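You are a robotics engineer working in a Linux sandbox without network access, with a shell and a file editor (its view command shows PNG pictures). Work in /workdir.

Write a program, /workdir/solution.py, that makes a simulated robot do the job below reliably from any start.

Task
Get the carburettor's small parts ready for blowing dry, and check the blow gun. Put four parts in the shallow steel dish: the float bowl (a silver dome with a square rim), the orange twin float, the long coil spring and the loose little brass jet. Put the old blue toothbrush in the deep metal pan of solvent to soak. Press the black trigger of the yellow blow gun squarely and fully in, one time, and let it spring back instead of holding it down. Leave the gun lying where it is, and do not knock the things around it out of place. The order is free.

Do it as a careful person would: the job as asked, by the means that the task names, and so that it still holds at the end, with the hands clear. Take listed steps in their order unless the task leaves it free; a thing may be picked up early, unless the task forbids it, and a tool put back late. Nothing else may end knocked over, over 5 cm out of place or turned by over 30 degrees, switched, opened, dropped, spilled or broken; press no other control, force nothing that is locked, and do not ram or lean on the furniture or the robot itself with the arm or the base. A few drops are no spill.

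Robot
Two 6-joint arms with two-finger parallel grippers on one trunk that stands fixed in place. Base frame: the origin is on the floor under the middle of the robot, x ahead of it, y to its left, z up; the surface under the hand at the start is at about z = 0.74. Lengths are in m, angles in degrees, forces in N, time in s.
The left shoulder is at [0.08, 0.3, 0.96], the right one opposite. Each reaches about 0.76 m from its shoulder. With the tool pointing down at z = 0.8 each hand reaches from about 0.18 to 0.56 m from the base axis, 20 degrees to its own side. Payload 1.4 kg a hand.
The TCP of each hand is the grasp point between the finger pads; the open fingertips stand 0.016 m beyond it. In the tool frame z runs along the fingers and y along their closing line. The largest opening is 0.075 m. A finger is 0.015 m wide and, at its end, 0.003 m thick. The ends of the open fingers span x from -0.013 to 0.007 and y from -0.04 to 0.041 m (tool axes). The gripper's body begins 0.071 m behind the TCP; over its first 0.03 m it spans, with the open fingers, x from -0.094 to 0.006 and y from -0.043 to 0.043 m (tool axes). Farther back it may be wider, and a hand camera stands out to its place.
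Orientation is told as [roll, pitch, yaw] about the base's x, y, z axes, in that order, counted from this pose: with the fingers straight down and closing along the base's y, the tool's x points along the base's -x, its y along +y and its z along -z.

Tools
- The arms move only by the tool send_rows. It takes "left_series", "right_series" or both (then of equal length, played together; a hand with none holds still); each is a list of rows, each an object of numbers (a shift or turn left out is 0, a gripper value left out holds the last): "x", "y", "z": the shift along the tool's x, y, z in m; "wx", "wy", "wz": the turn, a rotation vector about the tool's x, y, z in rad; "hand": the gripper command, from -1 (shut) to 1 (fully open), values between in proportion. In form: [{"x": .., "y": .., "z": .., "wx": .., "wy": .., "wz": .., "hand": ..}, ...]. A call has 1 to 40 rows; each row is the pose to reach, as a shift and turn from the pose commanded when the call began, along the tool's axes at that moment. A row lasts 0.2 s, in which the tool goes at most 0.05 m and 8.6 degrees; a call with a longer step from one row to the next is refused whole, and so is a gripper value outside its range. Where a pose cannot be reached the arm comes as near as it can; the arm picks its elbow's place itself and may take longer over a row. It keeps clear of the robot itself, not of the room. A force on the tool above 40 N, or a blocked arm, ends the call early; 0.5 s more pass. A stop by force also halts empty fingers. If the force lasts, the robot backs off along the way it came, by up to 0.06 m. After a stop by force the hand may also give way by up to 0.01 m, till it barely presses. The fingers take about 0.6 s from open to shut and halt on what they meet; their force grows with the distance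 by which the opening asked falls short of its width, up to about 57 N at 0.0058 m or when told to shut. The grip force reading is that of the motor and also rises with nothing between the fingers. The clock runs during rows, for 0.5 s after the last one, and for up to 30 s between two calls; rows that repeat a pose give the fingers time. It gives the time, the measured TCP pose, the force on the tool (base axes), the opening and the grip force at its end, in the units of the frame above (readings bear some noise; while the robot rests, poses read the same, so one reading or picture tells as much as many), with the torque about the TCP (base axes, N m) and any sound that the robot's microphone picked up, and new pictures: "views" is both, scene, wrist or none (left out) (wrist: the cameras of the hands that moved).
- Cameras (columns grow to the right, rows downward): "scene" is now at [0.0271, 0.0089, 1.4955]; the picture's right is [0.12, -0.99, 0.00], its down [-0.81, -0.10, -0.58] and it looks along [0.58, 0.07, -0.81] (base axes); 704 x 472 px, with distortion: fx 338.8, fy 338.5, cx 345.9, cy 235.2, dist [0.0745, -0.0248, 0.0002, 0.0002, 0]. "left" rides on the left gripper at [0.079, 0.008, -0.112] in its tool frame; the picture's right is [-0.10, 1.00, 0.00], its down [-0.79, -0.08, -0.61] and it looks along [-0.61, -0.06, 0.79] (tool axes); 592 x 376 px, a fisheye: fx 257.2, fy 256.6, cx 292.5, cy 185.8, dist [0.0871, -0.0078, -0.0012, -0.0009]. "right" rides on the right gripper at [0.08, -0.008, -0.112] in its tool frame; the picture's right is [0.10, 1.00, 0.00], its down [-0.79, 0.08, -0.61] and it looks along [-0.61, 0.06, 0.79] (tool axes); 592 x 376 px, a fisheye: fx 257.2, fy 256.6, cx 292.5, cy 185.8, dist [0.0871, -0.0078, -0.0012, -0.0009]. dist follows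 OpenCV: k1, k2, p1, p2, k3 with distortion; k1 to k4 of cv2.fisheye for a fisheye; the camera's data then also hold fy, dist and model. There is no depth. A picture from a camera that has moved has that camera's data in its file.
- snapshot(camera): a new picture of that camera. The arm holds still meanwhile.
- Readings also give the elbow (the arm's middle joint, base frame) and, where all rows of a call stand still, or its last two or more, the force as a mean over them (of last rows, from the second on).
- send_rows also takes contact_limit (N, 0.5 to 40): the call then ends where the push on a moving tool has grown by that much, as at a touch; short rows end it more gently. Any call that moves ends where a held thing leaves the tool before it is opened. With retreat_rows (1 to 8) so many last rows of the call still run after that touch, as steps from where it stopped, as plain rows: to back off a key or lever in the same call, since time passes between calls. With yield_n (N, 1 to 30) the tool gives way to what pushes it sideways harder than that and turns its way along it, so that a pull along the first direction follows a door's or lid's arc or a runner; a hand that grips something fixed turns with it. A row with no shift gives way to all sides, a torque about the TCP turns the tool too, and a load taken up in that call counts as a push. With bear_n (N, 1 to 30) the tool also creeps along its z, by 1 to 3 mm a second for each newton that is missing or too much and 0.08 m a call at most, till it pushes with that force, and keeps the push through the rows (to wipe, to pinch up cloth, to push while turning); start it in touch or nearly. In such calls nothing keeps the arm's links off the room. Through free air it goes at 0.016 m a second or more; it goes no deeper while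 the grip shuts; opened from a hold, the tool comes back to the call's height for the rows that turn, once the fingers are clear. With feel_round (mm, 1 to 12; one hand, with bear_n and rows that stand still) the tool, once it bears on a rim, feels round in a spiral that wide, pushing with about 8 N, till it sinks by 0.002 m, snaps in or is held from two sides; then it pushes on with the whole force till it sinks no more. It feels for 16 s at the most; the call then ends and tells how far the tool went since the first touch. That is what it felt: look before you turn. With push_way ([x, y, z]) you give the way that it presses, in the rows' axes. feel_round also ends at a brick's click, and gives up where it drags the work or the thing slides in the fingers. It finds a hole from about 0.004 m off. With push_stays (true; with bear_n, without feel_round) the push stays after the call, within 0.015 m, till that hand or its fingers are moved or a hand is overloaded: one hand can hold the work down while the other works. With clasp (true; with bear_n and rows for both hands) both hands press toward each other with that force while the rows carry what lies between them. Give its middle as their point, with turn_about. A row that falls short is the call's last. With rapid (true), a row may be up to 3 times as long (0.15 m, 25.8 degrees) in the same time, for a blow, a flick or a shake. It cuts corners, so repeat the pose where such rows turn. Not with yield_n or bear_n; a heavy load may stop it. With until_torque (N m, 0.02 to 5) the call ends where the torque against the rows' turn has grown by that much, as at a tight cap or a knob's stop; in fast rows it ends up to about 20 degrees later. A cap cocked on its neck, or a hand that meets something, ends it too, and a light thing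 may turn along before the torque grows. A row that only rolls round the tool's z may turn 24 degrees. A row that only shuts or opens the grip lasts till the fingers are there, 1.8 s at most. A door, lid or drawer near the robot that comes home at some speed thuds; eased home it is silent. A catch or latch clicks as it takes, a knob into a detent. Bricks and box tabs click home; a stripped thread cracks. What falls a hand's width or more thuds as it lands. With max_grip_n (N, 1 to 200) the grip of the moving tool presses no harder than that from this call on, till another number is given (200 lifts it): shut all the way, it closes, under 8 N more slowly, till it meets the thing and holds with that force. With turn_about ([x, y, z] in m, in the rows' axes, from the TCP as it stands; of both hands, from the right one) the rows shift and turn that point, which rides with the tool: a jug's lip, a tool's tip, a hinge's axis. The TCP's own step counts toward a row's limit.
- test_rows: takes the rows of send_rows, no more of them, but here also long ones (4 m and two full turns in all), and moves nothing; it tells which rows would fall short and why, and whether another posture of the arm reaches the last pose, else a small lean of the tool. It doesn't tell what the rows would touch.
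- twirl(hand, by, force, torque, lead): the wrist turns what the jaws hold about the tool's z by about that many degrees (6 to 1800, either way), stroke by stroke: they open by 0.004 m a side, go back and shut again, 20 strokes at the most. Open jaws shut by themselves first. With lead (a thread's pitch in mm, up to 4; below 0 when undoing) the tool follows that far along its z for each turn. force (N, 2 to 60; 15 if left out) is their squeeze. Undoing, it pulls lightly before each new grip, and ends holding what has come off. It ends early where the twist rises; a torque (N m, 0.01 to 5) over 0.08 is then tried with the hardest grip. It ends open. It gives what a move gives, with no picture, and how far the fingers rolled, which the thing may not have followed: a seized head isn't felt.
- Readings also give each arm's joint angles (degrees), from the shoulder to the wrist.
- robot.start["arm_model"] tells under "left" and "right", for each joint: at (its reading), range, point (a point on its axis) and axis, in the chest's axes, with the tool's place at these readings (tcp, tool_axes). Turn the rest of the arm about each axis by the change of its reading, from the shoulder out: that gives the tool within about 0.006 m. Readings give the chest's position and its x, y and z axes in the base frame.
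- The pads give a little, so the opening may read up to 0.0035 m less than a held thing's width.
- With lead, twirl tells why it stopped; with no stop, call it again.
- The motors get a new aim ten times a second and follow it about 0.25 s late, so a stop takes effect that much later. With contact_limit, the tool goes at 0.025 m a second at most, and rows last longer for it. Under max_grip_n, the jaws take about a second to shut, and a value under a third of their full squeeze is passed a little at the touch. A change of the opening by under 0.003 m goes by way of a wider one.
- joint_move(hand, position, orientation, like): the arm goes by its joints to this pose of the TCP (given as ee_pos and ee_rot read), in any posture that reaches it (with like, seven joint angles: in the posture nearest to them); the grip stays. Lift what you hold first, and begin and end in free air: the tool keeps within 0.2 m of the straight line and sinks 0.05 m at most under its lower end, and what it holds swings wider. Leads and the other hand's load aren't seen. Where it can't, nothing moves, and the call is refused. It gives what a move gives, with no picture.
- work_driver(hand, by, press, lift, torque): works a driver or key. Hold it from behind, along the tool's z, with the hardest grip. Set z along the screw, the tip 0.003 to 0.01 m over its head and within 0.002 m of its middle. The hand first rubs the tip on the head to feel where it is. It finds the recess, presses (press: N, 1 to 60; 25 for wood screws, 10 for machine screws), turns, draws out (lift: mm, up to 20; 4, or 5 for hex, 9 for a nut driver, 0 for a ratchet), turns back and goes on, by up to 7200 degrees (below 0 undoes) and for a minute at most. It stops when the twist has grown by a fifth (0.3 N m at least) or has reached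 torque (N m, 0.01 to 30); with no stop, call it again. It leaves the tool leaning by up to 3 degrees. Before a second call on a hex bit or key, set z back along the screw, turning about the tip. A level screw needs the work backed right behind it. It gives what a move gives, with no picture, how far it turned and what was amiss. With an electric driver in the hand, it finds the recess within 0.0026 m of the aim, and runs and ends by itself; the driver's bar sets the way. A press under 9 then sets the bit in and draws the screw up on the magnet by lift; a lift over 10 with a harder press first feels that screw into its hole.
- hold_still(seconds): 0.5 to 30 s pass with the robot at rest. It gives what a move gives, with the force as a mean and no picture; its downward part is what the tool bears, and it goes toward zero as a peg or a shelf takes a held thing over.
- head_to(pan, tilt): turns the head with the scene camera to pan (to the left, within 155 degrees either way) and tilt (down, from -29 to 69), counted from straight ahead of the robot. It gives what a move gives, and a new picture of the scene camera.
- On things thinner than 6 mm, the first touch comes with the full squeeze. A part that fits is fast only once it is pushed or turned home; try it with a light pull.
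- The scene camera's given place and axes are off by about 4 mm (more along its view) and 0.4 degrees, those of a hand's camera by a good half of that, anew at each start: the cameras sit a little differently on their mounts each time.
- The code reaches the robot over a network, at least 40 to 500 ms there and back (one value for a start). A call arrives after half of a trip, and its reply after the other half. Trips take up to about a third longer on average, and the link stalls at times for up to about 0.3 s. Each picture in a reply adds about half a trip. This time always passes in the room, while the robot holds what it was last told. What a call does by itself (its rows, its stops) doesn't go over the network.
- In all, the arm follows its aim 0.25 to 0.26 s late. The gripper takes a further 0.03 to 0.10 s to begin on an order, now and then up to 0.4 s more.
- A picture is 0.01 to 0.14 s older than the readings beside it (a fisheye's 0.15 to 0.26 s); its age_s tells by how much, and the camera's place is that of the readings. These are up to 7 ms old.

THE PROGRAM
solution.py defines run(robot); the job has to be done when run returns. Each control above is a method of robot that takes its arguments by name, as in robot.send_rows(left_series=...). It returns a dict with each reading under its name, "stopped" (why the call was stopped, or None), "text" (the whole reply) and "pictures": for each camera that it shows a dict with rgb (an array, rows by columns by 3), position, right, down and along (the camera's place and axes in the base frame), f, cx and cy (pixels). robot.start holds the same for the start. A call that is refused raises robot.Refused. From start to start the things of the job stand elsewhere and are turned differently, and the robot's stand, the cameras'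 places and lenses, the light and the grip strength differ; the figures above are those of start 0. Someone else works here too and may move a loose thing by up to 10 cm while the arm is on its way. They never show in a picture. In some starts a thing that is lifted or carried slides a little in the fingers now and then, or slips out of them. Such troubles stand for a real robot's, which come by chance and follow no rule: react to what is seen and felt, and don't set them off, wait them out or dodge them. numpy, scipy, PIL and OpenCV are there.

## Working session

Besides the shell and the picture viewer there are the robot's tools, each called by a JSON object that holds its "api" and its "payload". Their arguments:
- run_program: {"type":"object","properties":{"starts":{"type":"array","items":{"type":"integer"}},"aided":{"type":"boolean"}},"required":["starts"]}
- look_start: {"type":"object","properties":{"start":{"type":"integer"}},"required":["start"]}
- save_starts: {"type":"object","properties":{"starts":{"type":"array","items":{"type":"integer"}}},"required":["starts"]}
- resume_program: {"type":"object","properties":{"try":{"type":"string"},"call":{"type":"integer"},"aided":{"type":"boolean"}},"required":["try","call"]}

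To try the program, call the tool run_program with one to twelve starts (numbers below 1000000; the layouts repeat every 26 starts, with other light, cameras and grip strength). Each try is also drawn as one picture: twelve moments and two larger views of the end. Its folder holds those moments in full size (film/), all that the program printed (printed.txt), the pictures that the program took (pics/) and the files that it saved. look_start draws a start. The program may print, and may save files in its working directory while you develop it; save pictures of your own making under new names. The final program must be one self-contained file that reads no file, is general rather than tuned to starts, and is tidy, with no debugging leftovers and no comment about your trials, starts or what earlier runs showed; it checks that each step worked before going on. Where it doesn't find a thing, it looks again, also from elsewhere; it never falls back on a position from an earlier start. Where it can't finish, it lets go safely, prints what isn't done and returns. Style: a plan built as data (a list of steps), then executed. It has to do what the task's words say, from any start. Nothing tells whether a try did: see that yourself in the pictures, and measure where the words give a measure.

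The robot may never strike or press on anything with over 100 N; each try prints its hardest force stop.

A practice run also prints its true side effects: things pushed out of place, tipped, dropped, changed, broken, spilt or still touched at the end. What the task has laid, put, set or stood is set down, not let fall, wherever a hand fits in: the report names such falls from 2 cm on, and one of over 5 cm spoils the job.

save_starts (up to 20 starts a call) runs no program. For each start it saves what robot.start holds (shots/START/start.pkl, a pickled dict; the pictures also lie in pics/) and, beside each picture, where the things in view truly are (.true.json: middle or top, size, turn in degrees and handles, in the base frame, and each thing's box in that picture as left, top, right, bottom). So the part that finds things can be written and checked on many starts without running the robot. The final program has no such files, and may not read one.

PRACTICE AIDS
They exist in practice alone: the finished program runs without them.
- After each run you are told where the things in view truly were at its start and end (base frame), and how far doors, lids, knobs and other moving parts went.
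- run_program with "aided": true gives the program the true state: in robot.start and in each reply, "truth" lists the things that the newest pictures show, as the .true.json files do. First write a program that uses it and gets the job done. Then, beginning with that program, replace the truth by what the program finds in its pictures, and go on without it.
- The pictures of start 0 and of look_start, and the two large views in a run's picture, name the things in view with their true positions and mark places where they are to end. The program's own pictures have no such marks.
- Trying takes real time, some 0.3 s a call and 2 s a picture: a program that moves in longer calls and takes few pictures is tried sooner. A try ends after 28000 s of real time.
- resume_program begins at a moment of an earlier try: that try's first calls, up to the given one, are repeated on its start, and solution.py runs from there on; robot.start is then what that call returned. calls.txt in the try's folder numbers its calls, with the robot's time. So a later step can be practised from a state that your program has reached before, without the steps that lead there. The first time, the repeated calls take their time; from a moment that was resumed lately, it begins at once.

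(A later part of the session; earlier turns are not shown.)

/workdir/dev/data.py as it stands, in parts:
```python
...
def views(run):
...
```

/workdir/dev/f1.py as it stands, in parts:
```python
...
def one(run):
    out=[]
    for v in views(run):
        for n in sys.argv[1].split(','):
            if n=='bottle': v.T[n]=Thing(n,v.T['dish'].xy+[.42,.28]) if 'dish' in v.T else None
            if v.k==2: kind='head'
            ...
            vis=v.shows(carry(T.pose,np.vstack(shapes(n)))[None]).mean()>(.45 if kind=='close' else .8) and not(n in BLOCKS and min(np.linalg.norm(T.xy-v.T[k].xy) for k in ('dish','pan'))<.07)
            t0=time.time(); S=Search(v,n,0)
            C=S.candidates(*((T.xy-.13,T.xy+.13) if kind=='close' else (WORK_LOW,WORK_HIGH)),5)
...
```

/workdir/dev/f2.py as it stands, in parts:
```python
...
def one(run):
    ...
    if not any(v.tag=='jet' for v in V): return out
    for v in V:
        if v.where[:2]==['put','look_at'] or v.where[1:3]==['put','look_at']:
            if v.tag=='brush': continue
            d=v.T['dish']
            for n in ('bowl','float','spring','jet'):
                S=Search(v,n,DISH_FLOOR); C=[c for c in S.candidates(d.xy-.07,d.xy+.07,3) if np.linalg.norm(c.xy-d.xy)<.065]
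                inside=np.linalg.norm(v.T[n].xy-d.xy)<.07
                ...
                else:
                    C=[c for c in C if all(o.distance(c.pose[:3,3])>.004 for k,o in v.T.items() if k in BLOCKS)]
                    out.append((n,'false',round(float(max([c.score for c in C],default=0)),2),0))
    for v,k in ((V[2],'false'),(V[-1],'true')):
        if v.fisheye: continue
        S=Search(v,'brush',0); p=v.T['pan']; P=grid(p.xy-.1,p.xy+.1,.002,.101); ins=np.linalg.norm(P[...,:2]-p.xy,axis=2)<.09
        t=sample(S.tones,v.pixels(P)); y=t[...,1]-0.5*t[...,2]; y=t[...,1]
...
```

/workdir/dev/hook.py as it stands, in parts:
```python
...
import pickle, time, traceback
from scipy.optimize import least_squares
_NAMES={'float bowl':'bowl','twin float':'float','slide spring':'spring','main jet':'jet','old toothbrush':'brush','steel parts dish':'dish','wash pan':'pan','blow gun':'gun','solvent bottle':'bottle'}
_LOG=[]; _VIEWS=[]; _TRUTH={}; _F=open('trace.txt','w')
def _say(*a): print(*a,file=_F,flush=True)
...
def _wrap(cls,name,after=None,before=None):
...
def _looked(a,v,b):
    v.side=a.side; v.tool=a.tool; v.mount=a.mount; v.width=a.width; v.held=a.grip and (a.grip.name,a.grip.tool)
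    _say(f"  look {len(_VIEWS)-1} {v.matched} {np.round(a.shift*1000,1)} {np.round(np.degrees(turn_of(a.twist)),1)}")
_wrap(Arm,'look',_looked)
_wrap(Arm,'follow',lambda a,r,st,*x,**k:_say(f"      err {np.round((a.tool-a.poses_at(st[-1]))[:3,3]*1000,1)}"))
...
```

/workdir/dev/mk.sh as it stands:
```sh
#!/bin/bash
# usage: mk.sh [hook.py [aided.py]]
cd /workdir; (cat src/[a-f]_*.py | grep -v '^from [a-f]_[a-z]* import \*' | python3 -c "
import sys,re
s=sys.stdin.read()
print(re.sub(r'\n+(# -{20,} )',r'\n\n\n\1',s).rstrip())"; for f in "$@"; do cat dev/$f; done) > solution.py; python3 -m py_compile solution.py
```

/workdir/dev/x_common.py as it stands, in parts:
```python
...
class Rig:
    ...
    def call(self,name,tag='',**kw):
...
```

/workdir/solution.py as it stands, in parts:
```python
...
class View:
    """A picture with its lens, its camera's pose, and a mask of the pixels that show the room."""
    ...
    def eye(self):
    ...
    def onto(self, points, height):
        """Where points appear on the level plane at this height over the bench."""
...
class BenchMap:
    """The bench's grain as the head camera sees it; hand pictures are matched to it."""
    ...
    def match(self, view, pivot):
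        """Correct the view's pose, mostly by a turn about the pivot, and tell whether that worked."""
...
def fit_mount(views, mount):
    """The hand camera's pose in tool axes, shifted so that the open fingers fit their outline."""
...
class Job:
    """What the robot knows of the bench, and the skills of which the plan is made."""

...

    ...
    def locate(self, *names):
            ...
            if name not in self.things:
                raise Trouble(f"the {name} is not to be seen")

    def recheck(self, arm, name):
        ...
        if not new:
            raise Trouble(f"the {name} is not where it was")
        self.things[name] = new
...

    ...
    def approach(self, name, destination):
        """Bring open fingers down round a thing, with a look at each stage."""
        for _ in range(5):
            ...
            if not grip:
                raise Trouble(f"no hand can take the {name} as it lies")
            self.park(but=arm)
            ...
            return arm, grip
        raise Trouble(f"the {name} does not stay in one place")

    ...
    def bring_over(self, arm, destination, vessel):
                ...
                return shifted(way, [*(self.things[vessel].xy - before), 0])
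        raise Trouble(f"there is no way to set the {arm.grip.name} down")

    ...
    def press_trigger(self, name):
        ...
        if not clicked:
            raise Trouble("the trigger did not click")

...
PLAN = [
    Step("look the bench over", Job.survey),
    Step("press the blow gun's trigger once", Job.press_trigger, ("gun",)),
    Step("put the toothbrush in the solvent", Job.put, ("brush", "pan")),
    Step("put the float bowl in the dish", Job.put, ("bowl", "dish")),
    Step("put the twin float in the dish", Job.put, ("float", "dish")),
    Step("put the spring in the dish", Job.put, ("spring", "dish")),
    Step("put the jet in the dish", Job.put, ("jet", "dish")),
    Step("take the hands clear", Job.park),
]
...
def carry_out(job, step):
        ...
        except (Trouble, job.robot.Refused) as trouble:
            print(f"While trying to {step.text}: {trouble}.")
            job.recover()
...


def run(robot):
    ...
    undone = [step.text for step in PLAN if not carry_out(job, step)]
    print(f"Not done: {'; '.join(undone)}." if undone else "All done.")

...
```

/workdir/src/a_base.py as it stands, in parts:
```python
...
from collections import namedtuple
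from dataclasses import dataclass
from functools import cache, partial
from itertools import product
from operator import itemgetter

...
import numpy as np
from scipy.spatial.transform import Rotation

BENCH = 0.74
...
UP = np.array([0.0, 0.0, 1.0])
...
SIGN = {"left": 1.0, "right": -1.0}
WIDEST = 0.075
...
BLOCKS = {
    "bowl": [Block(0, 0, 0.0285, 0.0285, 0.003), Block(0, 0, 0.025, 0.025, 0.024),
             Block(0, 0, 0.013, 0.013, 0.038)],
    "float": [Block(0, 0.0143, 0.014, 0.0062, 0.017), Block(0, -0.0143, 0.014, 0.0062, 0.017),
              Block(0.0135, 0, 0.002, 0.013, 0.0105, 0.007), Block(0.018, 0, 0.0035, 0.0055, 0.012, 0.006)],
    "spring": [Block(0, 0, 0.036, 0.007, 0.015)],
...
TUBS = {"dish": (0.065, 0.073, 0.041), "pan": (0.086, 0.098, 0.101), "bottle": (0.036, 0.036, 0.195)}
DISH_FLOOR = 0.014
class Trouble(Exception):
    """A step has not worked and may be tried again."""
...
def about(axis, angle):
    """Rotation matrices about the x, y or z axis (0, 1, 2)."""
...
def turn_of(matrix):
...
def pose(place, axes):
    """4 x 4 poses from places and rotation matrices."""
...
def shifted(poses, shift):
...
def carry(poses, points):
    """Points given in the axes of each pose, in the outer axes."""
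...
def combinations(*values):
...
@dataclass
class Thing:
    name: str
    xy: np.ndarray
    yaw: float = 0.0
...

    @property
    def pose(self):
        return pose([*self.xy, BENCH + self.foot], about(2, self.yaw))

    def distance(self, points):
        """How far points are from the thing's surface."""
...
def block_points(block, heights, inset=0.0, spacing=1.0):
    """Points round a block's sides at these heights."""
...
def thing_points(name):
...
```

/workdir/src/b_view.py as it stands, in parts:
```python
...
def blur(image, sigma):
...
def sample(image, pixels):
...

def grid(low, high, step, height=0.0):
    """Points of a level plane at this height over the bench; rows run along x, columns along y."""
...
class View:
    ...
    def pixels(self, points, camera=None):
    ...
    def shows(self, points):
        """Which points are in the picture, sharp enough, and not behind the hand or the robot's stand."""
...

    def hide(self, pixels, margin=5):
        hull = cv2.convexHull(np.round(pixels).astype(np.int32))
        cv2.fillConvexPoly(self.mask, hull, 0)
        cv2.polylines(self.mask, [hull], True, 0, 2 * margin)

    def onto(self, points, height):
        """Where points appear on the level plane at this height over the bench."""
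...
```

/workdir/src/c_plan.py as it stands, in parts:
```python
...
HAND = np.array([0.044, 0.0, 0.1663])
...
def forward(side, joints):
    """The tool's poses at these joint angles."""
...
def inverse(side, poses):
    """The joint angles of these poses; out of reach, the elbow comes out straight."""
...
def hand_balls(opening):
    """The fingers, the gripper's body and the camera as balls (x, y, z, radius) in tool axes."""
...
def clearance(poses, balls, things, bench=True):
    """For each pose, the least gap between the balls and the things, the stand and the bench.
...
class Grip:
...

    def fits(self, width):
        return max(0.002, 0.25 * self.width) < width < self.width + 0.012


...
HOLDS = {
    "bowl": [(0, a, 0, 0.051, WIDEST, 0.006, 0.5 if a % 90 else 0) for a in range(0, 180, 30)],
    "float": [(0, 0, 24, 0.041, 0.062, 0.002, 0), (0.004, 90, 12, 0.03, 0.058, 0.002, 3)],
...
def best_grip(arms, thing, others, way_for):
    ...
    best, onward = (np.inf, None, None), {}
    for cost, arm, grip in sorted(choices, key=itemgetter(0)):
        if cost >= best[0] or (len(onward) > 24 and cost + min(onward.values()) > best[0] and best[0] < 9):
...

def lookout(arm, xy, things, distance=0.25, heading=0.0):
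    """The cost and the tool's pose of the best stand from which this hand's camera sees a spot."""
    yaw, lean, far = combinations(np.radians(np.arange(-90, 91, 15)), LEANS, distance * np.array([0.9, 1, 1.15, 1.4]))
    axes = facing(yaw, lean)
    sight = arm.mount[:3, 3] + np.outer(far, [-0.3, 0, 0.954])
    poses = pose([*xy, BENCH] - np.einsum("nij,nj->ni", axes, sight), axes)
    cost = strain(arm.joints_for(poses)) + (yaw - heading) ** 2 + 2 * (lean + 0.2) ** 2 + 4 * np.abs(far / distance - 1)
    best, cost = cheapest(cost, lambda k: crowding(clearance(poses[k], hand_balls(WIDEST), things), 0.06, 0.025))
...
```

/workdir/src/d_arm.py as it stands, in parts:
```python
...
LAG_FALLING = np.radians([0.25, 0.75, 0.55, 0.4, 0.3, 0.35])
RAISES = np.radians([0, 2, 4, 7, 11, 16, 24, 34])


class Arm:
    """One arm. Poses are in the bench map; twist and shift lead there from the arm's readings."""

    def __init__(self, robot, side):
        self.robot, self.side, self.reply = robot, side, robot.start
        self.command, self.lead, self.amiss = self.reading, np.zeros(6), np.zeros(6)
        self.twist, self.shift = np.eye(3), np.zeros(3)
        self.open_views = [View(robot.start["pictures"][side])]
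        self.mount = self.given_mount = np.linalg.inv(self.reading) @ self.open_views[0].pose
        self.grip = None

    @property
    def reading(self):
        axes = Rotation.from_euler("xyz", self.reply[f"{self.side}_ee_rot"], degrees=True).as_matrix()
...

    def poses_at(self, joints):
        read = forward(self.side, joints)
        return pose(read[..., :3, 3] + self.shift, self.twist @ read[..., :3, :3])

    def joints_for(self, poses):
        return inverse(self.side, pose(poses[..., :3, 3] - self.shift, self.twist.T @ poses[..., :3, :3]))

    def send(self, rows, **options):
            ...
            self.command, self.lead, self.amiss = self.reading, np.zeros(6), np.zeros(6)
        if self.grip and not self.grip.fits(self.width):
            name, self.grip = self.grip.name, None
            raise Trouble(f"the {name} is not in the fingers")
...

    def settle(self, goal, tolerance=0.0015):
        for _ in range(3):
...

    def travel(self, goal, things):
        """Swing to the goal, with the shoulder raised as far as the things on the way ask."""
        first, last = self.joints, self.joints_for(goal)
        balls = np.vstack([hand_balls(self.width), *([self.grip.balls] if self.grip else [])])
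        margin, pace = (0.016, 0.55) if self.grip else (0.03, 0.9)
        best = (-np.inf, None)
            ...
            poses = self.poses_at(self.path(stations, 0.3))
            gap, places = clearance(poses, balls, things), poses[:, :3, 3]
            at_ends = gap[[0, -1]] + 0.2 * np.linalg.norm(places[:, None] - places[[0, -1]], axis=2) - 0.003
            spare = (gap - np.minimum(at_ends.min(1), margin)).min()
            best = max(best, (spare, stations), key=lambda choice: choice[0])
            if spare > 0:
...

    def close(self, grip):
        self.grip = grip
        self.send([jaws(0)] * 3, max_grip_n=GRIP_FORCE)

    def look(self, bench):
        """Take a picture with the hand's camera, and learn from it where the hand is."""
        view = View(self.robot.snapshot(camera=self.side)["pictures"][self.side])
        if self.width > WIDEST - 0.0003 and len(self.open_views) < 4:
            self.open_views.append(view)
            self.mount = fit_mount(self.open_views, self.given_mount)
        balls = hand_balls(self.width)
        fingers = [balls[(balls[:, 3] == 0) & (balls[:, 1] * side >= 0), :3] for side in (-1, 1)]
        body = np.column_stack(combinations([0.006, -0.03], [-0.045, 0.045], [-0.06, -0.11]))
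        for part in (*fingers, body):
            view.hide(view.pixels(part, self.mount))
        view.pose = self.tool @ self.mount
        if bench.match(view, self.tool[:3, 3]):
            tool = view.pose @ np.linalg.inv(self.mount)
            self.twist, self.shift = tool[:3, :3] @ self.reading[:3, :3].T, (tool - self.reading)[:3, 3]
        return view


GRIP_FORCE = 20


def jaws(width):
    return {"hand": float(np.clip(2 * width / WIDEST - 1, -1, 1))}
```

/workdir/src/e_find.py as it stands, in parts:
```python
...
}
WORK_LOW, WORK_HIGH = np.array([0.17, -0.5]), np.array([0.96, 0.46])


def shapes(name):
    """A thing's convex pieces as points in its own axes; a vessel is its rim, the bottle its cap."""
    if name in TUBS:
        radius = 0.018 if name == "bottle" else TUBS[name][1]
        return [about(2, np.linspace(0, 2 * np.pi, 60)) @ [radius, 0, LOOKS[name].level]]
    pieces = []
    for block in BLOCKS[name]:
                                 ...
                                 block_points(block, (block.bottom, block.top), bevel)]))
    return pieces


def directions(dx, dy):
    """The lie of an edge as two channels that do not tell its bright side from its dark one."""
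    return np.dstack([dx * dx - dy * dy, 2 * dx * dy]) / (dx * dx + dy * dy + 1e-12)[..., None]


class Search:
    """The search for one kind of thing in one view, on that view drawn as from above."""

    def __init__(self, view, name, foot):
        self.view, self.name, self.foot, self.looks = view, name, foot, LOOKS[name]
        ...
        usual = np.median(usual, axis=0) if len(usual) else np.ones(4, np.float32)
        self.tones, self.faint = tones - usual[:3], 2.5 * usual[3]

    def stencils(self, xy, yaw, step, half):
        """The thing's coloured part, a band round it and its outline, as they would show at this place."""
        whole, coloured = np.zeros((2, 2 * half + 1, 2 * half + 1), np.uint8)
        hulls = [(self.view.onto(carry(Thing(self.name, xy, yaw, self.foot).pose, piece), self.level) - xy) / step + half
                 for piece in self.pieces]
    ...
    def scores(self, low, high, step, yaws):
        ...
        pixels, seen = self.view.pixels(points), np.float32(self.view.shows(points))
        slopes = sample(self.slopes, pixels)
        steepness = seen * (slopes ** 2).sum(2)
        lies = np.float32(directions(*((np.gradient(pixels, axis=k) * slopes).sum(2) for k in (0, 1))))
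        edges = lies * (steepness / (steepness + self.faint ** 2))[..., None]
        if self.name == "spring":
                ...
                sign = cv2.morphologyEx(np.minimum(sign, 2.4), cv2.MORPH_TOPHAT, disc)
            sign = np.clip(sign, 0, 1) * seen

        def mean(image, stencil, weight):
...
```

```bash
cd /workdir && cp -r src tmp/src_old && python3 - <<'E'
import re
p='src/b_view.py'; s=open(p).read()
s=s.replace('''    def hide(self, pixels, margin=5):
        hull = cv2.convexHull(np.round(pixels).astype(np.int32))
        cv2.fillConvexPoly(self.mask, hull, 0)
        cv2.polylines(self.mask, [hull], True, 0, 2 * margin)

''','')
s=s.replace('''def grid(low''','''def blot(mask, pixels, margin):
    """Clear the mask over the hull of these pixels and a margin round it."""
    hull = cv2.convexHull(np.round(pixels).astype(np.int32))
    cv2.fillConvexPoly(mask, hull, 0)
    cv2.polylines(mask, [hull], True, 0, 2 * margin)


def grid(low''')
open(p,'w').write(s)
p='src/e_find.py'; s=open(p).read()
s=s.replace('''    def __init__(self, view, name, foot):''','''    def __init__(self, view, name, others, foot=0.0):''')
s=s.replace('''        self.tones, self.faint = tones - usual[:3], 2.5 * usual[3]
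''','''        self.tones, self.faint = tones - usual[:3], 2.5 * usual[3]
        self.free = np.ones_like(view.mask)
        for other in others:
            for piece in bodies(other.name):
                blot(self.free, view.pixels(carry(other.pose, piece)), 2)
''')
s=s.replace('''def shapes(name):
    """A thing's convex pieces as points in its own axes; a vessel is its rim, the bottle its cap."""
    if name in TUBS:
        radius = 0.018 if name == "bottle" else TUBS[name][1]
        return [about(2, np.linspace(0, 2 * np.pi, 60)) @ [radius, 0, LOOKS[name].level]]
''','''def ring(radius, height):
    return about(2, np.linspace(0, 2 * np.pi, 60)) @ [radius, 0, height]


def bodies(name):
    """A thing's convex pieces as points in its own axes."""
    if name in TUBS:
        floor, rim, height = TUBS[name]
        return [np.vstack([ring(floor, 0), ring(rim, height)])]
''')
s=s.replace('''    return pieces

''','''    return pieces


def shapes(name):
    """The pieces by which a thing is known: a vessel by its rim, the bottle by its cap."""
    if name in TUBS:
        return [ring(0.018 if name == "bottle" else TUBS[name][1], LOOKS[name].level)]
    return bodies(name)

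''',1)
s=s.replace('''        slopes = sample(self.slopes, pixels)
        steepness = seen * (slopes ** 2).sum(2)
''','''        slopes, free = sample(self.slopes, pixels), seen * sample(self.free, pixels)
        steepness = free * (slopes ** 2).sum(2)
        sharpness = steepness / (steepness + self.faint ** 2)
''')
s=s.replace("edges = lies * (steepness / (steepness + self.faint ** 2))[..., None]","edges = lies * sharpness[..., None]")
s=s.replace('''            sign = np.clip(sign, 0, 1) * seen
''','''            sign = np.clip(sign, 0, 1) * free
            if self.name == "bowl":
                # The casting is full of ribs and bosses, unlike a sheen or the dish's floor.
                sign *= np.minimum(BUSY * blur(sharpness, 0.003 / step) ** 2, 1)
''')
s=s.replace("WORK_LOW, WORK_HIGH =","BUSY=4\nWORK_LOW, WORK_HIGH =")
open(p,'w').write(s)
p='dev/f2.py'; s=open(p).read()
s=s.replace("S=Search(v,n,DISH_FLOOR)","S=Search(v,n,[Thing(k,o.xy,o.yaw,DISH_FLOOR) for k,o in v.T.items() if k in BLOCKS and k!=n and np.linalg.norm(o.xy-d.xy)<.07],DISH_FLOOR)").replace("Search(v,'brush',0)","Search(v,'brush',[])")
s=s.replace("C=[c for c in C if all(o.distance(c.pose[:3,3])>.004 for k,o in v.T.items() if k in BLOCKS)]","pass")
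s=s.replace("    for v,k in ((V[2]","""    for v in V:
        if v.tag in('gun','brush','bowl') and v.fisheye and not v.held and np.linalg.norm(v.T['bowl'].xy-v.T['dish'].xy)>.1 and v.shows(carry(v.T['dish'].pose,shapes('dish')[0])[None]).mean()>.7:
            d=v.T['dish']; S=Search(v,'bowl',[],DISH_FLOOR); out.append(('bowl','false',round(float(max([c.score for c in S.candidates(d.xy-.03,d.xy+.03,2) if np.linalg.norm(c.xy-d.xy)<.04],default=0)),2),0))
    for v,k in () and ((V[2]""")
open(p,'w').write(s)
p='dev/f1.py'; s=open(p).read()
s=s.replace("S=Search(v,n,0)","S=Search(v,n,[o for k,o in v.T.items() if k!=n and o and not(n in TUBS and np.linalg.norm(o.xy-T.xy)<.1)])")
s=re.sub(r"            C=\[c for c in C if err\(c,T\)\[0\]<20 or.*\n","",s)
s=s.replace("    for v in views(run):\n","""    for v in views(run):
        if getattr(v,'held',None): blot(v.mask,v.pixels(carry(np.linalg.inv(v.held[1]),thing_points(v.held[0])),v.mount),5)
""")
open(p,'w').write(s)
E
cd dev; export OMP_NUM_THREADS=1 OPENBLAS_NUM_THREADS=1; python3 f2.py; python3 f1.py bowl,dish,float,jet,spring
```

```text
('bowl', 'false') [0.0, 0.09, 0.11, 0.18] 0
('bowl', 'true') [0.26, 0.26, 0.26, 0.26, 0.27, 0.27, 0.27, 0.27, 0.27, 0.28, 0.29, 0.31, 0.35, 0.35, 0.36, 0.36, 0.36, 0.36, 0.37, 0.37, 0.37, 0.37, 0.38, 0.38, 0.39, 0.39, 0.39, 0.41] 13
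('float', 'false') [0.0, 0.0, 0.0, 0.0, 0.06, 0.06, 0.07] 0
('float', 'true') [0.54, 0.55, 0.55, 0.57, 0.59, 0.59, 0.6, 0.61, 0.62, 0.66, 0.66, 0.67, 0.68, 0.68, 0.71, 0.72, 0.72, 0.72, 0.73, 0.73, 0.73] 5
('jet', 'false') [0.0, 0.0, 0.0, 0.0, 0.0, 0.0, 0.0, 0.0, 0.0, 0.0, 0.0, 0.0, 0.0, 0.0, 0.18, 0.18, 0.2, 0.22, 0.24, 0.24, 0.29] 0
('jet', 'true') [0.33, 0.45, 0.53, 0.6, 0.62, 0.63, 0.65] 3
('spring', 'false') [0.0, 0.0, 0.0, 0.0, 0.0, 0.0, 0.0, 0.0, 0.0, 0.0, 0.0, 0.0, 0.0, 0.0] 0
('spring', 'true') [0.14, 0.15, 0.16, 0.16, 0.16, 0.16, 0.19, 0.19, 0.2, 0.21, 0.22, 0.22, 0.24, 0.25] 15
bowl close 22 score [0.28 0.39 0.47] mm [1.6 3.3] deg [0.1 3.1] false [0.13 0.16 0.27] [ 0.08 -0.14] t 1.1 MISS []
bowl head 9 score [0.52 0.55 0.59] mm [1.7 2.7] deg [1. 2.] false [0.29 0.33 0.4 ] [-0.15  0.55] t 1.1 MISS []
bowl survey 2 score [0.62 0.62 0.64] mm [2.2 2.2] deg [0.1 0.1] false [0.25 0.29 0.46] [-0.15  0.55] t 1.6 MISS []
dish close 31 score [0.34 0.39 0.51] mm [3.1 5.3] deg [0. 0.] false [0.11 0.15 0.21] [-0.04  0.03] t 0.4 MISS []
dish head 9 score [0.57 0.57 0.6 ] mm [4.7 6. ] deg [0. 0.] false [0.21 0.25 0.25] [-0.17  0.52] t 0.5 MISS []
dish survey 3 score [0.47 0.48 0.52] mm [3.1 4.8] deg [0. 0.] false [0.19 0.23 0.28] [-0.17  0.54] t 0.5 MISS []
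float close 18 score [0.51 0.58 0.74] mm [3.6 5.6] deg [0.9 5.2] false [0.09 0.17 0.21] [ 0.15 -0.13] t 1.3 MISS []
float head 9 score [0.42 0.46 0.58] mm [2.3 4.7] deg [0.9 2.9] false [0.33 0.48 0.49] [-0.21 -0.07] t 1.6 MISS []
float survey 0 score  mm  deg  false [0.3  0.43 0.52] [-0.17  0.02] t 1.7 MISS []
jet close 15 score [0.54 0.59 0.66] mm [1.  2.3] deg [  1.  172.8] false [0.2  0.24 0.27] [-0.03  0.07] t 0.7 MISS []
jet head 9 score [0.31 0.31 0.44] mm [1.5 2.2] deg [  1.9 178.1] false [0.24 0.3  0.31] [0.51 0.31] t 1.3 MISS []
jet survey 22 score [0.39 0.51 0.67] mm [1.1 2.4] deg [1.4 6.7] false [0.25 0.32 0.68] [-0.12  0.01] t 1.3 MISS [('start11', 39)]
spring close 16 score [0.31 0.33 0.49] mm [ 3.1 14.1] deg [0.5 1.7] false [0.07 0.1  0.11] [-0.   -0.16] t 1.1 MISS []
spring head 7 score [0. 0. 0.] mm [99. 99.] deg [0. 0.] false [0.25 0.27 0.27] [0.5  0.29] t 1.7 MISS [('start11', 2), ('start0', 2), ('start16', 2), ('start4', 2), ('start5', 2), ('start8', 2)]
spring survey 5 score [0.27 0.33 0.46] mm [1.7 7.6] deg [1. 2.] false [0.18 0.26 0.28] [-0.11  0.3 ] t 1.6 MISS []
```

```bash
cd /workdir && cat > src/e_find.py <<'E'
from c_plan import *

# ---------------------------------------------------------------- finding things

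@dataclass
class Looks:
    """How a thing is told from the bench."""
    colour: object  # from brightness, yellowness and redness beyond the bench's: 1 on the thing, 0 off it
    outline: float  # the outline's share of the score
    level: float  # the height at which the thing is looked for
    symmetry: int  # degrees after which it looks the same again
    least: float  # the lowest score that counts
    least_in_dish: float = None
    coloured: int = None  # so many of the first blocks have the colour, else all


LOOKS = {
    "pan": Looks(lambda b, y, r: -10 * r, 0.9, 0.101, 0, 0.4),
    "dish": Looks(lambda b, y, r: -4 * (y + r), 0.75, 0.041, 0, 0.32),
    "bottle": Looks(lambda b, y, r: -2.5 * (y + r + 0.6), 0.1, 0.193, 0, 0.35),
    "gun": Looks(lambda b, y, r: 3.3 * (y - 0.2), 0.3, 0.012, 360, 0.45, coloured=2),
    "brush": Looks(lambda b, y, r: -7 * (y - 0.5 * r + 0.08), 0.5, 0.005, 360, 0.44, coloured=1),
    "bowl": Looks(lambda b, y, r: 0.25 * b - 2 * y - 5 * r, 0.6, 0.003, 90, 0.32, 0.21),
    "float": Looks(lambda b, y, r: 3 * (y + 0.2 * b + 0.5 * r - 0.2), 0.3, 0.009, 360, 0.42, 0.3),
    "jet": Looks(lambda b, y, r: 6 * (y - 0.5 * r + 0.1 * b), 0.3, 0.003, 360, 0.42, 0.31),
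    "spring": Looks(None, 0, 0.008, 180, 0.22, 0.12),
}
WORK_LOW, WORK_HIGH = np.array([0.17, -0.5]), np.array([0.96, 0.46])
NEAR = 0.14
# Scores as shares of the least: enough for a thing where it is expected, and for one seen from afar.
LIKELY, SURE = 0.7, 1.3


def ring(radius, height):
    return about(2, np.linspace(0, 2 * np.pi, 60)) @ [radius, 0, height]


def bodies(name):
    """A thing's convex pieces as points in its own axes."""
    if name in TUBS:
        floor, rim, height = TUBS[name]
        return [np.vstack([ring(floor, 0), ring(rim, height)])]
    pieces = []
    for block in BLOCKS[name]:
        bevel = min(block.top - block.bottom, 2 * block.width, 2 * block.length) / 4
        pieces.append(np.vstack([block_points(block, (block.bottom + bevel, block.top - bevel)),
                                 block_points(block, (block.bottom, block.top), bevel)]))
    return pieces


def shapes(name):
    """The pieces by which a thing is known: a vessel by its rim, the bottle by its cap."""
    if name in TUBS:
        return [ring(0.018 if name == "bottle" else TUBS[name][1], LOOKS[name].level)]
    return bodies(name)


def tones_of(view):
    """Brightness, yellowness and redness."""
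    red, green, blue = np.moveaxis(np.log(blur(view.rgb, 0.6) + 8), 2, 0)
    return np.dstack([(red + green + blue) / 3, green - blue, red - green])


def directions(dx, dy):
    """The lie of an edge as two channels that do not tell its bright side from its dark one."""
    return np.dstack([dx * dx - dy * dy, 2 * dx * dy]) / (dx * dx + dy * dy + 1e-12)[..., None]


class Search:
    """The search for one kind of thing in one view, drawn as from above and without the other things."""

    def __init__(self, view, name, others, foot=0.0):
        self.view, self.name, self.foot, self.looks = view, name, foot, LOOKS[name]
        self.level, self.pieces = foot + self.looks.level, shapes(name)
        self.yaws = np.radians(np.arange(0, max(self.looks.symmetry, 1), 10 if name in ("brush", "spring") else 15))
        tones = tones_of(view)
        self.slopes = np.dstack(np.gradient(tones[..., 0] + (name in ("gun", "float", "jet")) * tones[..., 1])[::-1])
        bench = grid(WORK_LOW, WORK_HIGH, 0.01)
        usual = sample(np.dstack([tones, np.linalg.norm(self.slopes, axis=2)]), view.pixels(bench))[view.shows(bench)]
        usual = np.median(usual, axis=0) if len(usual) else np.ones(4, np.float32)
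        self.tones, self.faint = tones - usual[:3], 2.5 * usual[3]
        self.free = np.ones_like(view.mask)
        for other in others:
            for piece in bodies(other.name):
                blot(self.free, view.pixels(carry(other.pose, piece)), 2)

    def hulls(self, xy, yaw):
        """The thing's pieces as they would show at this place, counted from it."""
        lying = Thing(self.name, xy, yaw, self.foot).pose
        return [self.view.onto(carry(lying, piece), self.level) - xy for piece in self.pieces]

    def stencils(self, hulls, step, half):
        """The thing's coloured part, a band round that, its outline and the outline's lie."""
        whole, coloured = np.zeros((2, 2 * half + 1, 2 * half + 1), np.uint8)
        for canvas, some in ((whole, hulls), (coloured, hulls[:self.looks.coloured])):
            for hull in some:
                cv2.fillConvexPoly(canvas, cv2.convexHull(np.int32(16 * (hull[:, ::-1] / step + half))), 1, shift=4)
        band = (cv2.distanceTransform(1 - coloured, cv2.DIST_L2, 3) < 0.0065 / step) & (coloured == 0)
        breadth = 0.002 if self.name == "pan" else 0.0007
        dx, dy = np.gradient(blur(np.float32(whole), max(breadth / step, 0.7)))
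        line = np.hypot(dx, dy)
        return np.float32(coloured), np.float32(band), line, directions(dx, dy) * line[..., None]

    def scores(self, low, high, step, yaws):
        """Places between low and high, and how well the thing fits each with each of these turns."""
        middle = self.view.eye[:2] if (high - low).max() > 3 * NEAR else (low + high) / 2
        hulls = [self.hulls(middle, yaw) for yaw in yaws]
        half = int(min(max(np.abs(np.vstack(some)).max() for some in hulls) + 0.008, 0.12) / step)
        points = grid(low - half * step, high + half * step, step, self.level)
        pixels, seen = self.view.pixels(points), np.float32(self.view.shows(points))
        slopes, free = sample(self.slopes, pixels), seen * sample(self.free, pixels)
        steepness = free * (slopes ** 2).sum(2)
        sharpness = steepness / (steepness + self.faint ** 2)
        lies = np.float32(directions(*((np.gradient(pixels, axis=k) * slopes).sum(2) for k in (0, 1))))
        edges = lies * sharpness[..., None]
        if self.looks.colour:
            signs = [free * self.colour_sign(pixels, sharpness, step)] * len(yaws)
        else:
            signs = self.coil_signs(steepness, lies, step, yaws)

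        def mean(image, stencil, weight):
            in_sight = np.maximum(cv2.matchTemplate(seen, weight, cv2.TM_CCORR), 0.5 * weight.sum() + 1e-6)
            return cv2.matchTemplate(image, stencil, cv2.TM_CCORR) / in_sight

        scores = []
        for some, sign in zip(hulls, signs):
            inside, band, line, lie = self.stencils(some, step, half)
            scores.append((1 - self.looks.outline) * (mean(sign, inside, inside) - mean(sign, band, band))
                          + self.looks.outline * mean(edges, lie, line))
        least = self.looks.least_in_dish if self.foot else self.looks.least
        return points[half:-half, half:-half, :2], np.array(scores) / least

    def colour_sign(self, pixels, sharpness, step):
        sign = self.looks.colour(*np.moveaxis(sample(self.tones, pixels), 2, 0))
        if self.name == "jet":
            # Only what is thin counts.
            disc = cv2.getStructuringElement(cv2.MORPH_ELLIPSE, (2 * round(0.0055 / step) + 1,) * 2)
            sign = cv2.morphologyEx(np.minimum(sign, 2.4), cv2.MORPH_TOPHAT, disc)
        if self.name == "bowl":
            # The casting is full of ribs and bosses, unlike a sheen or the dish's floor.
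            sign = np.minimum(sign, 1) * np.minimum(2 * blur(sharpness, 0.003 / step), 1) ** 2
        return np.clip(sign, 0, 1)

    def coil_signs(self, steepness, lies, step, yaws):
        """A spring shows by its coils: edges that cross its length."""
        steepness, lies = (blur(image, 0.0012 / step) for image in (steepness, lies * steepness[..., None]))
        for yaw in yaws:
            coils = (steepness + lies @ np.float32([np.cos(2 * yaw), np.sin(2 * yaw)])) / 2
            yield coils / (0.75 * coils + 0.25 * steepness + 3 * self.faint ** 2)

    def refined(self, xy, yaws):
        """The best fit of the thing within two centimetres of this place."""
        for reach, step, spread in ((0.018, 0.0015, 0.2), (0.005, 0.001, 0.05), (0.003, 0.0006, 0)):
            places, scores = self.scores(xy - reach, xy + reach, step, yaws if self.looks.symmetry else [0])
            k, i, j = np.unravel_index(scores.argmax(), scores.shape)
            xy, yaw = places[i, j], yaws[k] * bool(self.looks.symmetry)
            yaws = yaw + np.linspace(-spread, spread, 7)
        return Thing(self.name, xy, yaw, self.foot, scores.max())

    def candidates(self, low, high, radius=np.inf):
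        """The best few fits between low and high and within the radius of their middle, the best first."""
        places, scores = self.scores(low, high, 0.002, self.yaws)
        scores = scores.max(0) * (np.linalg.norm(places - (low + high) / 2, axis=2) < radius)
        peaks = (scores == cv2.dilate(scores, np.ones((21, 21)))) & (scores > 0.2)
        found = [self.refined(xy, self.yaws) for xy in places[peaks][np.argsort(-scores[peaks])[:4]]]
        return sorted(found, key=attrgetter("score"), reverse=True)


def find(view, old, others, dish=None):
    """The thing as the view shows it near its old place, or else None; it is also sought in a given dish."""
    search = Search(view, old.name, [other for other in others if not old.holds(other)])
    found = search.candidates(old.xy - NEAR, old.xy + NEAR)
    if dish:
        radius = TUBS["dish"][0]
        within = Search(view, old.name, [other for other in others if other is not dish], DISH_FLOOR)
        found += filter(dish.holds, within.candidates(dish.xy - radius, dish.xy + radius, radius))
    best = max((thing for thing in found if thing.score > 1), key=attrgetter("score"), default=None)
    if old.score:
        same = search.refined(old.xy, old.yaw + np.linspace(-0.3, 0.3, 5))
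        if same.score > max(LIKELY, 0.8 * best.score if best else 0):
            return same
    return best


def brush_soaks(view, pan):
    """Whether the brush's blue handle shows inside the pan's rim."""
    _, rim, height = TUBS["pan"]
    points = grid(pan.xy - rim, pan.xy + rim, 0.002, height)
    inside = np.linalg.norm(points[..., :2] - pan.xy, axis=2) < rim - 0.005
    yellowness = sample(tones_of(view), view.pixels(points))[inside, 1]
    return (yellowness < np.percentile(yellowness, 20) - 0.11).sum() > 12
E
python3 - <<'E'
p='/workdir/src/a_base.py'; s=open(p).read()
s=s.replace("from dataclasses import dataclass\n","from contextlib import suppress\nfrom dataclasses import dataclass, replace\n")
s=s.replace("from operator import itemgetter","from operator import attrgetter, itemgetter")
s=s.replace("from scipy.spatial","from scipy.optimize import least_squares\nfrom scipy.spatial")
s=s.replace('''class Thing:
    name: str''','''class Thing:
    """A thing's place, turn and height over the bench; with a score of 0 they are only a guess."""
    name: str''')
s=s.replace('''    def distance(self, points):''','''    def holds(self, other, margin=0.0):
        """Whether this is a vessel with the other thing's middle inside its rim."""
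        return self.name in TUBS and np.linalg.norm(other.xy - self.xy) < TUBS[self.name][1] + margin

    def distance(self, points):''')
open(p,'w').write(s)

p='/workdir/src/c_plan.py'; s=open(p).read()
s=s.replace('''    def fits(self, width):
        return max(0.002, 0.25 * self.width) < width < self.width + 0.012
''','''    def thing_at(self, tool, foot=0.0):
        """The thing as it would lie if let go with the tool in this pose."""
        place = tool @ np.linalg.inv(self.tool)
        return Thing(self.name, place[:2, 3], np.arctan2(place[1, 0], place[0, 0]), foot)
''')
s=s.replace("0.051, WIDEST, 0.006,","0.051, WIDEST, 0.008,")
s=s.replace("def lookout(arm, xy, things, distance=0.25, heading=0.0):","def lookout(arm, xy, heading, things):")
s=s.replace("LEANS, distance * np.array([0.9, 1, 1.15, 1.4]))","LEANS, [0.9, 1, 1.15, 1.4])")
s=s.replace("np.outer(far, [-0.3, 0, 0.954])","np.outer(0.25 * far, [-0.39, 0, 0.92])")
s=s.replace("2 * (lean + 0.2) ** 2 + 4 * np.abs(far / distance - 1)","2 * (lean + 0.3) ** 2 + 4 * np.abs(far - 1)")
open(p,'w').write(s)

p='/workdir/src/d_arm.py'; s=open(p).read()
s=s.replace('''RAISES = np.radians([0, 2, 4, 7, 11, 16, 24, 34])
''','''RAISES = np.radians([0, 2, 4, 7, 11, 16, 24, 34])
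GRIP_FORCE = 20


def jaws(width):
    """A row that only sets the jaws."""
    return {"hand": float(np.clip(2 * width / WIDEST - 1, -1, 1))}
''')
s=s[:s.index("\n\nGRIP_FORCE = 20\n\n\ndef jaws(width):\n    return")]
s=s.replace('''"""One arm. Poses are in the bench map; twist and shift lead there from the arm's readings."""''','''"""One arm. Poses are in the bench map; the joints' offsets and a shift lead there from the readings."""''')
s=s.replace("self.twist, self.shift = np.eye(3), np.zeros(3)","self.offsets, self.shift, self.sightings = np.zeros(6), np.zeros(3), []")
s=s.replace('''        self.grip = None

    @property
    def reading''','''        self.grip = self.taken_at = None

    @property
    def reading''')
s=s.replace('''        read = forward(self.side, joints)
        return pose(read[..., :3, 3] + self.shift, self.twist @ read[..., :3, :3])
''','''        return shifted(forward(self.side, joints + self.offsets), self.shift)
''')
s=s.replace("return inverse(self.side, pose(poses[..., :3, 3] - self.shift, self.twist.T @ poses[..., :3, :3]))","return inverse(self.side, shifted(poses, -self.shift)) - self.offsets")
s=s.replace('''    def poses_at(''','''    @property
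    def balls(self):
        return np.vstack([hand_balls(self.width), *([self.grip.balls] if self.grip else [])])

    def poses_at(''')
s=s.replace('''        balls = np.vstack([hand_balls(self.width), *([self.grip.balls] if self.grip else [])])
        margin''','''        margin''').replace("clearance(poses, balls, things), poses","clearance(poses, self.balls, things), poses").replace("key=lambda choice: choice[0]","key=itemgetter(0)")
s=s.replace('''        if self.grip and not self.grip.fits(self.width):
''','''        if self.grip and (self.width < max(0.002, self.grip.width / 4) or "left the tool" in str(stopped)):
''')
s=s[:s.index("    def close(self, grip):")]+'''    def close(self, grip):
        self.grip = grip
        self.send([jaws(0)] * 3, max_grip_n=GRIP_FORCE)
        self.grip, self.taken_at = replace(grip, width=self.width), self.tool

    def look(self, bench):
        """Take a picture with the hand's camera, and learn from it where the hand is."""
        view = View(self.robot.snapshot(camera=self.side)["pictures"][self.side])
        if self.width > WIDEST - 0.0006 and len(self.open_views) < 4:
            self.open_views.append(view)
            self.mount = fit_mount(self.open_views, self.given_mount)
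        balls = hand_balls(self.width)
        fingers = [balls[(balls[:, 3] == 0) & (balls[:, 1] * side >= 0)] for side in (-1, 1)]
        body = np.column_stack(combinations([0.006, -0.03], [-0.045, 0.045], [-0.06, -0.11]))
        for part in (*fingers, body, *([self.grip.balls] if self.grip else [])):
            blot(view.mask, view.pixels(part[:, :3], self.mount), 5)
        view.pose = self.tool @ self.mount
        if bench.match(view, self.tool[:3, 3]):
            self.sightings.append((self.joints, view.pose))
            self.fit_errors()
        return view

    def fit_errors(self):
        """Fit the offsets and the shift to all the poses in which the camera was, the last foremost."""
        joints, cameras = map(np.array, zip(*self.sightings))
        to_tools = self.mount @ np.linalg.inv(cameras)
        weights = np.append(np.full(len(joints) - 1, len(joints) ** -0.5), 3)[:, None]

        def misses(errors):
            self.offsets, self.shift = 0.03 * errors[:6], 0.005 * errors[6:]
            miss = to_tools @ self.poses_at(joints)
            return np.append(weights * np.hstack([miss[:, :3, 3] / 0.001, turn_of(miss[:, :3, :3]) / 0.005]), errors)

        misses(least_squares(misses, np.zeros(9)).x)
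'''
open(p,'w').write(s)
E
cat > src/f_job.py <<'E'
from d_arm import *
from e_find import *

# ---------------------------------------------------------------- the job

PARKED = np.radians([-36, -6, 105, 78, 90, 0])
SEARCH_SPOTS = [np.array([x, side * y]) for y, x, side in product((0.13, 0.33), (0.25, 0.38, 0.52, 0.68), (-1, 1))]


class Job:
    """What the robot knows of the bench, and the skills of which the plan is made."""

    def __init__(self, robot):
        self.robot = robot
        self.arms = [Arm(robot, side) for side in SIGN]
        self.bench = None
        self.things = {}
        self.odd_grips = set()

    def others(self, but=None):
        return [thing for thing in self.things.values() if thing.name != but]

    def park(self, but=None):
        for arm in self.arms:
            if arm is not but and np.abs(arm.joints - PARKED).max() > 0.1:
                arm.travel(arm.poses_at(PARKED), self.others())

    # Looking

    def overview(self):
        """A picture from the head, with the hands and forearms masked."""
        view = View(self.robot.snapshot(camera="scene")["pictures"]["scene"])
        for arm in self.arms:
            forearm = np.linspace(carry(arm.tool, -HAND[None])[0], arm.reply[f"{arm.side}_elbow"], 8)
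            for point, radius in zip([*carry(arm.tool, arm.balls[:, :3]), *forearm], [*arm.balls[:, 3], *[0.04] * 8]):
                margin = view.focal[0] * (radius + 0.01) / np.linalg.norm(point - view.eye)
                blot(view.mask, view.pixels(point[None]), int(margin))
        return view

    def hints(self, view, name):
        """Where a head picture suggests that a thing lies; the spring's coils are too fine for it."""
        found = Search(view, name, self.others(name)).candidates(WORK_LOW, WORK_HIGH) if name != "spring" else []
        return [thing for thing in found if thing.score > LIKELY]

    def survey(self):
        """Map the bench with the head camera, and find the things; the hands seek the small ones."""
        self.park()
        self.robot.head_to(pan=0, tilt=60)
        view = self.overview()
        self.bench = BenchMap(view)
        unsure = {}
        for name in LOOKS:
            hints = self.hints(view, name)
            if hints and hints[0].score > SURE:
                self.things[name] = hints[0]
            elif name != "bottle":
                unsure[name] = hints
        for name, hints in unsure.items():
            self.scour(name, hints)

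    def seek(self, name, xy, heading=0.0, dish=None):
        """Hold a hand's camera over a spot, and tell whether the thing is found near it."""
        _, goal, arm = min(((*lookout(arm, xy, heading, self.others()), arm) for arm in self.arms), key=itemgetter(0))
        if goal is None:
            return False
        self.park(but=arm)
        arm.travel(goal, self.others())
        arm.open(WIDEST)
        found = find(arm.look(self.bench), Thing(name, xy), self.others(name), dish)
        if found:
            self.things[name] = found
        return bool(found)

    def scour(self, name, hints):
        """Seek a thing at the hints, and then all over the bench."""
        return any(self.seek(name, xy) for xy in [*(hint.xy for hint in hints), *SEARCH_SPOTS])

    def locate(self, name):
        """Give a thing as it lies; if that is not known, look near its last place first."""
        old, dish, pan = map(self.things.get, (name, "dish", "pan"))
        if old and old.score:
            return old
        if old and name == "brush" and pan.holds(old, NEAR):
            self.park()
            if brush_soaks(self.overview(), pan):
                self.things[name] = Thing(name, pan.xy, score=SURE)
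                return self.things[name]
        if old and name in BLOCKS:
            dish = dish if LOOKS[name].least_in_dish and dish.holds(old, 0.05) else None
            if any(self.seek(name, old.xy, heading, dish) for heading in (0, 1.2, -1.2)):
                return self.things[name]
        self.park()
        hints = self.hints(self.overview(), name)
        if hints and name in TUBS and hints[0].score > 1:
            self.note(hints[0])
        elif not self.scour(name, hints):
            raise Trouble(f"the {name} is not to be seen")
        return self.things[name]

    def note(self, new):
        """Remember where a thing lies now; what it holds has moved with it."""
        old = self.things.get(new.name, new)
        for inside in filter(old.holds, self.others(new.name)):
            inside.xy = inside.xy + new.xy - old.xy
        self.things[new.name] = new

    def recheck(self, view, name):
        """Find a thing again in a new picture, and tell whether it lies about as was thought."""
        old = self.things[name]
        new = find(view, old, self.others(name))
        self.note(new or replace(old, score=0))
        if not new:
            raise Trouble(f"the {name} is not where it was")
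        return np.linalg.norm(new.xy - old.xy) < 0.012 and abs(new.yaw - old.yaw) < 0.2

    # Handling

    def best_grip(self, name, destination):
        return best_grip(self.arms, self.things[name], self.others(name), destination(name))

    def approach(self, name, destination):
        """Bring open fingers down round a thing, with a look at each stage."""
        for _ in range(5):
            _, arm, grip = self.best_grip(name, destination)
            if not grip:
                self.things[name].score = 0
                raise Trouble(f"no hand can take the {name} as it lies")
            self.park(but=arm)
            arm.travel(shifted(self.things[name].pose @ grip.taking, HOVER * UP), self.others())
            arm.open(WIDEST)
            if not self.recheck(arm.look(self.bench), name):
                continue
            arm.open(grip.opening)
            arm.move(shifted(self.things[name].pose @ grip.taking, 0.025 * UP))
            if self.recheck(arm.look(self.bench), name):
                arm.descend(self.things[name].pose @ grip.taking)
                return arm, grip
            arm.rise(0.03)
        raise Trouble(f"the {name} does not stay in one place")

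    def transfer(self, name, destination, vessel=None):
        """Pick a thing up and set it down at the foot of the way that destination(name)(arm, grip) gives."""
        arm, grip = self.approach(name, destination)
        del self.things[name]
        try:
            arm.close(grip)
            if not grip.width / 2 < arm.width < grip.width + 0.006 and name not in self.odd_grips:
                self.odd_grips.add(name)
                arm.open(grip.opening)
                raise Trouble(f"the {name} sits oddly in the fingers")
            arm.rise(0.04)
            self.set_down(arm, self.bring_over(arm, destination, vessel), DISH_FLOOR * (vessel == "dish"))
        finally:
            self.things.setdefault(name, grip.thing_at(arm.tool))

    def bring_over(self, arm, destination, vessel):
        """Carry the load to the top of its way down, and give that way for the vessel as it stands then."""
        for _ in range(4):
            way = destination(arm.grip.name)(arm, arm.grip)[1]
            if way is None:
                break
            arm.travel(way[-1], self.others())
            view = arm.look(self.bench)
            if not vessel:
                return way
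            before = self.things[vessel].xy
            if self.recheck(view if vessel == "dish" else self.overview(), vessel):
                return shifted(way, [*(self.things[vessel].xy - before), 0])
        raise Trouble(f"there is no way to set the {arm.grip.name} down")

    def set_down(self, arm, way, foot=0.0):
        """From the top of a way, lower the load, let it go and come up again."""
        grip = arm.grip
        arm.move(*way[-2:0:-1])
        arm.move(shifted(way[0], 0.011 * UP))
        arm.move(way[0], to_touch=True)
        self.things[grip.name] = grip.thing_at(way[0], foot)
        arm.open(arm.width + RELEASE)
        arm.move(*way[1:])

    def into_dish(self, name):
        others = self.others(name)
        return partial(way_into_dish, *dish_places(name, self.things["dish"], others), others)

    def into_pan(self, name):
        return partial(way_into_pan, self.things["pan"], self.others(name))

    def lay_handier(self, name, destination, bearable):
        """If a thing lies awkwardly for its way, first lay it down where it is easier to take."""
        direct = self.best_grip(name, destination)[0]
        if direct > bearable:
            others = self.others(name)
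            places = regrip_places(self.arms, self.things[name], others, destination(name), self.bench.is_bare)
            onto_bench = partial(way_onto_bench, *places, others)
            if self.best_grip(name, lambda _: onto_bench)[0] < direct - 1:
                self.transfer(name, lambda _: onto_bench)
                self.locate(name)

    def put(self, name, vessel):
        """Put a thing in a vessel, and see that it lies there."""
        destination, bearable = {"dish": (self.into_dish, 18), "pan": (self.into_pan, 6)}[vessel]
        if not self.locate(vessel).holds(self.locate(name)):
            self.lay_handier(name, destination, bearable)
            self.transfer(name, destination, vessel)
        if not self.locate(vessel).holds(self.locate(name)):
            raise Trouble(f"the {name} is not in the {vessel}")

    def press_trigger(self, name):
        """Squeeze the trigger against the handle, so that the gun stays put, and let go in the same call."""
        self.locate(name)
        arm, _ = self.approach(name, lambda _: lambda arm, grip: (0, None))
        with suppress(Trouble):
            arm.send([jaws(0.06), jaws(0.036), jaws(0.036), jaws(WIDEST)], max_grip_n=30)
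        if "click" not in arm.reply["text"]:
            raise Trouble("the trigger did not click")

    def free_hands(self):
        """Put back what a hand still holds, and lift the hands off the bench."""
        for arm in self.arms:
            if arm.grip:
                way = shifted(arm.taken_at, np.outer([0, 0.022, 0.045], UP))
                arm.travel(way[-1], self.others(arm.grip.name))
                self.set_down(arm, way)
            if arm.tool[2, 3] < BENCH + 0.05:
                arm.open(arm.width + 0.02)
                arm.rise(HOVER)


@dataclass
class Step:
    text: str
    skill: object
    things: tuple = ()


PLAN = [
    Step("look the bench over", Job.survey),
    Step("press the blow gun's trigger once", Job.press_trigger, ("gun",)),
    Step("put the toothbrush in the solvent", Job.put, ("brush", "pan")),
    Step("put the float bowl in the dish", Job.put, ("bowl", "dish")),
    Step("put the twin float in the dish", Job.put, ("float", "dish")),
    Step("put the spring in the dish", Job.put, ("spring", "dish")),
    Step("put the jet in the dish", Job.put, ("jet", "dish")),
    Step("take the hands clear", Job.park),
]
AFTER_EACH_ATTEMPT = Step("free the hands", Job.free_hands)
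ATTEMPTS = 6


def attempt(job, step):
    try:
        step.skill(job, *step.things)
    except (Trouble, job.robot.Refused) as trouble:
        print(f"While trying to {step.text}: {trouble}.")
        return False
    return True


def carry_out(job, step):
    for _ in range(ATTEMPTS):
        done = attempt(job, step)
        any(attempt(job, AFTER_EACH_ATTEMPT) for _ in range(ATTEMPTS))
        if done:
            return True
    return False


def run(robot):
    job = Job(robot)
    undone = [step.text for step in PLAN if not carry_out(job, step)]
    print(f"Not done: {'; '.join(undone)}." if undone else "All done.")
E
python3 - <<'E'
p='/workdir/src/d_arm.py'; s=open(p).read()
a=s.index("    def settle("); b=s.index("    def travel(")
s=s[:a]+'''    def rise(self, height):
        self.move(shifted(self.tool, height * UP))

    def descend(self, goal):
        """Line up over the goal and come straight down to it; the fingertips may touch there."""
        above = shifted(goal, 0.018 * UP)
        for _ in range(3):
            self.move(above)
            if np.linalg.norm((self.tool - above)[:2, 3]) < 0.002:
                break
        self.move(shifted(goal, 0.006 * UP))
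        self.move(goal, to_touch=True)
        if (self.tool - goal)[2, 3] > 0.003:
            self.move(shifted(goal, -0.003 * UP), to_touch=True)

'''+s[b:]
open(p,'w').write(s)
p='/workdir/dev/hook.py'; s=open(p).read()
s=s.replace('''{np.round(a.shift*1000,1)} {np.round(np.degrees(turn_of(a.twist)),1)}")
_wrap(Arm,'look',_looked)''','''{np.round((a.tool-a.before)[:3,3]*1000,1)} {np.round(np.degrees(turn_of(a.tool[:3,:3]@a.before[:3,:3].T)),1)}")
_wrap(Arm,'look',_looked,lambda a,b:setattr(a,'before',a.tool))
_T=lambda t:t and f"{t.name} {np.round(t.xy,3)} {np.degrees(t.yaw):.0f} f{t.foot} s{t.score:.2f}"
_old_find=find
def find(view,old,others,dish=None):
    r=_old_find(view,old,others,dish); view.finds=getattr(view,'finds',[])+[(old.__dict__.copy(),[o.__dict__.copy() for o in others],bool(dish),r and r.__dict__.copy())]
    _say('FIND',_T(r) or 'NONE '+_T(old),r and np.round((r.xy-old.xy)*1000)); return r
_wrap(Job,'hints',lambda j,r,v,n:_say('HINTS',n,*map(_T,r)))
_old_attempt=attempt
_print=print
def print(*a,**k):
    _print(*a,**k)
    if 'file' not in k: _say('PRINT',*a)''')
open(p,'w').write(s)
E
dev/mk.sh hook.py && wc -l solution.py
```

```text
1318 solution.py
```

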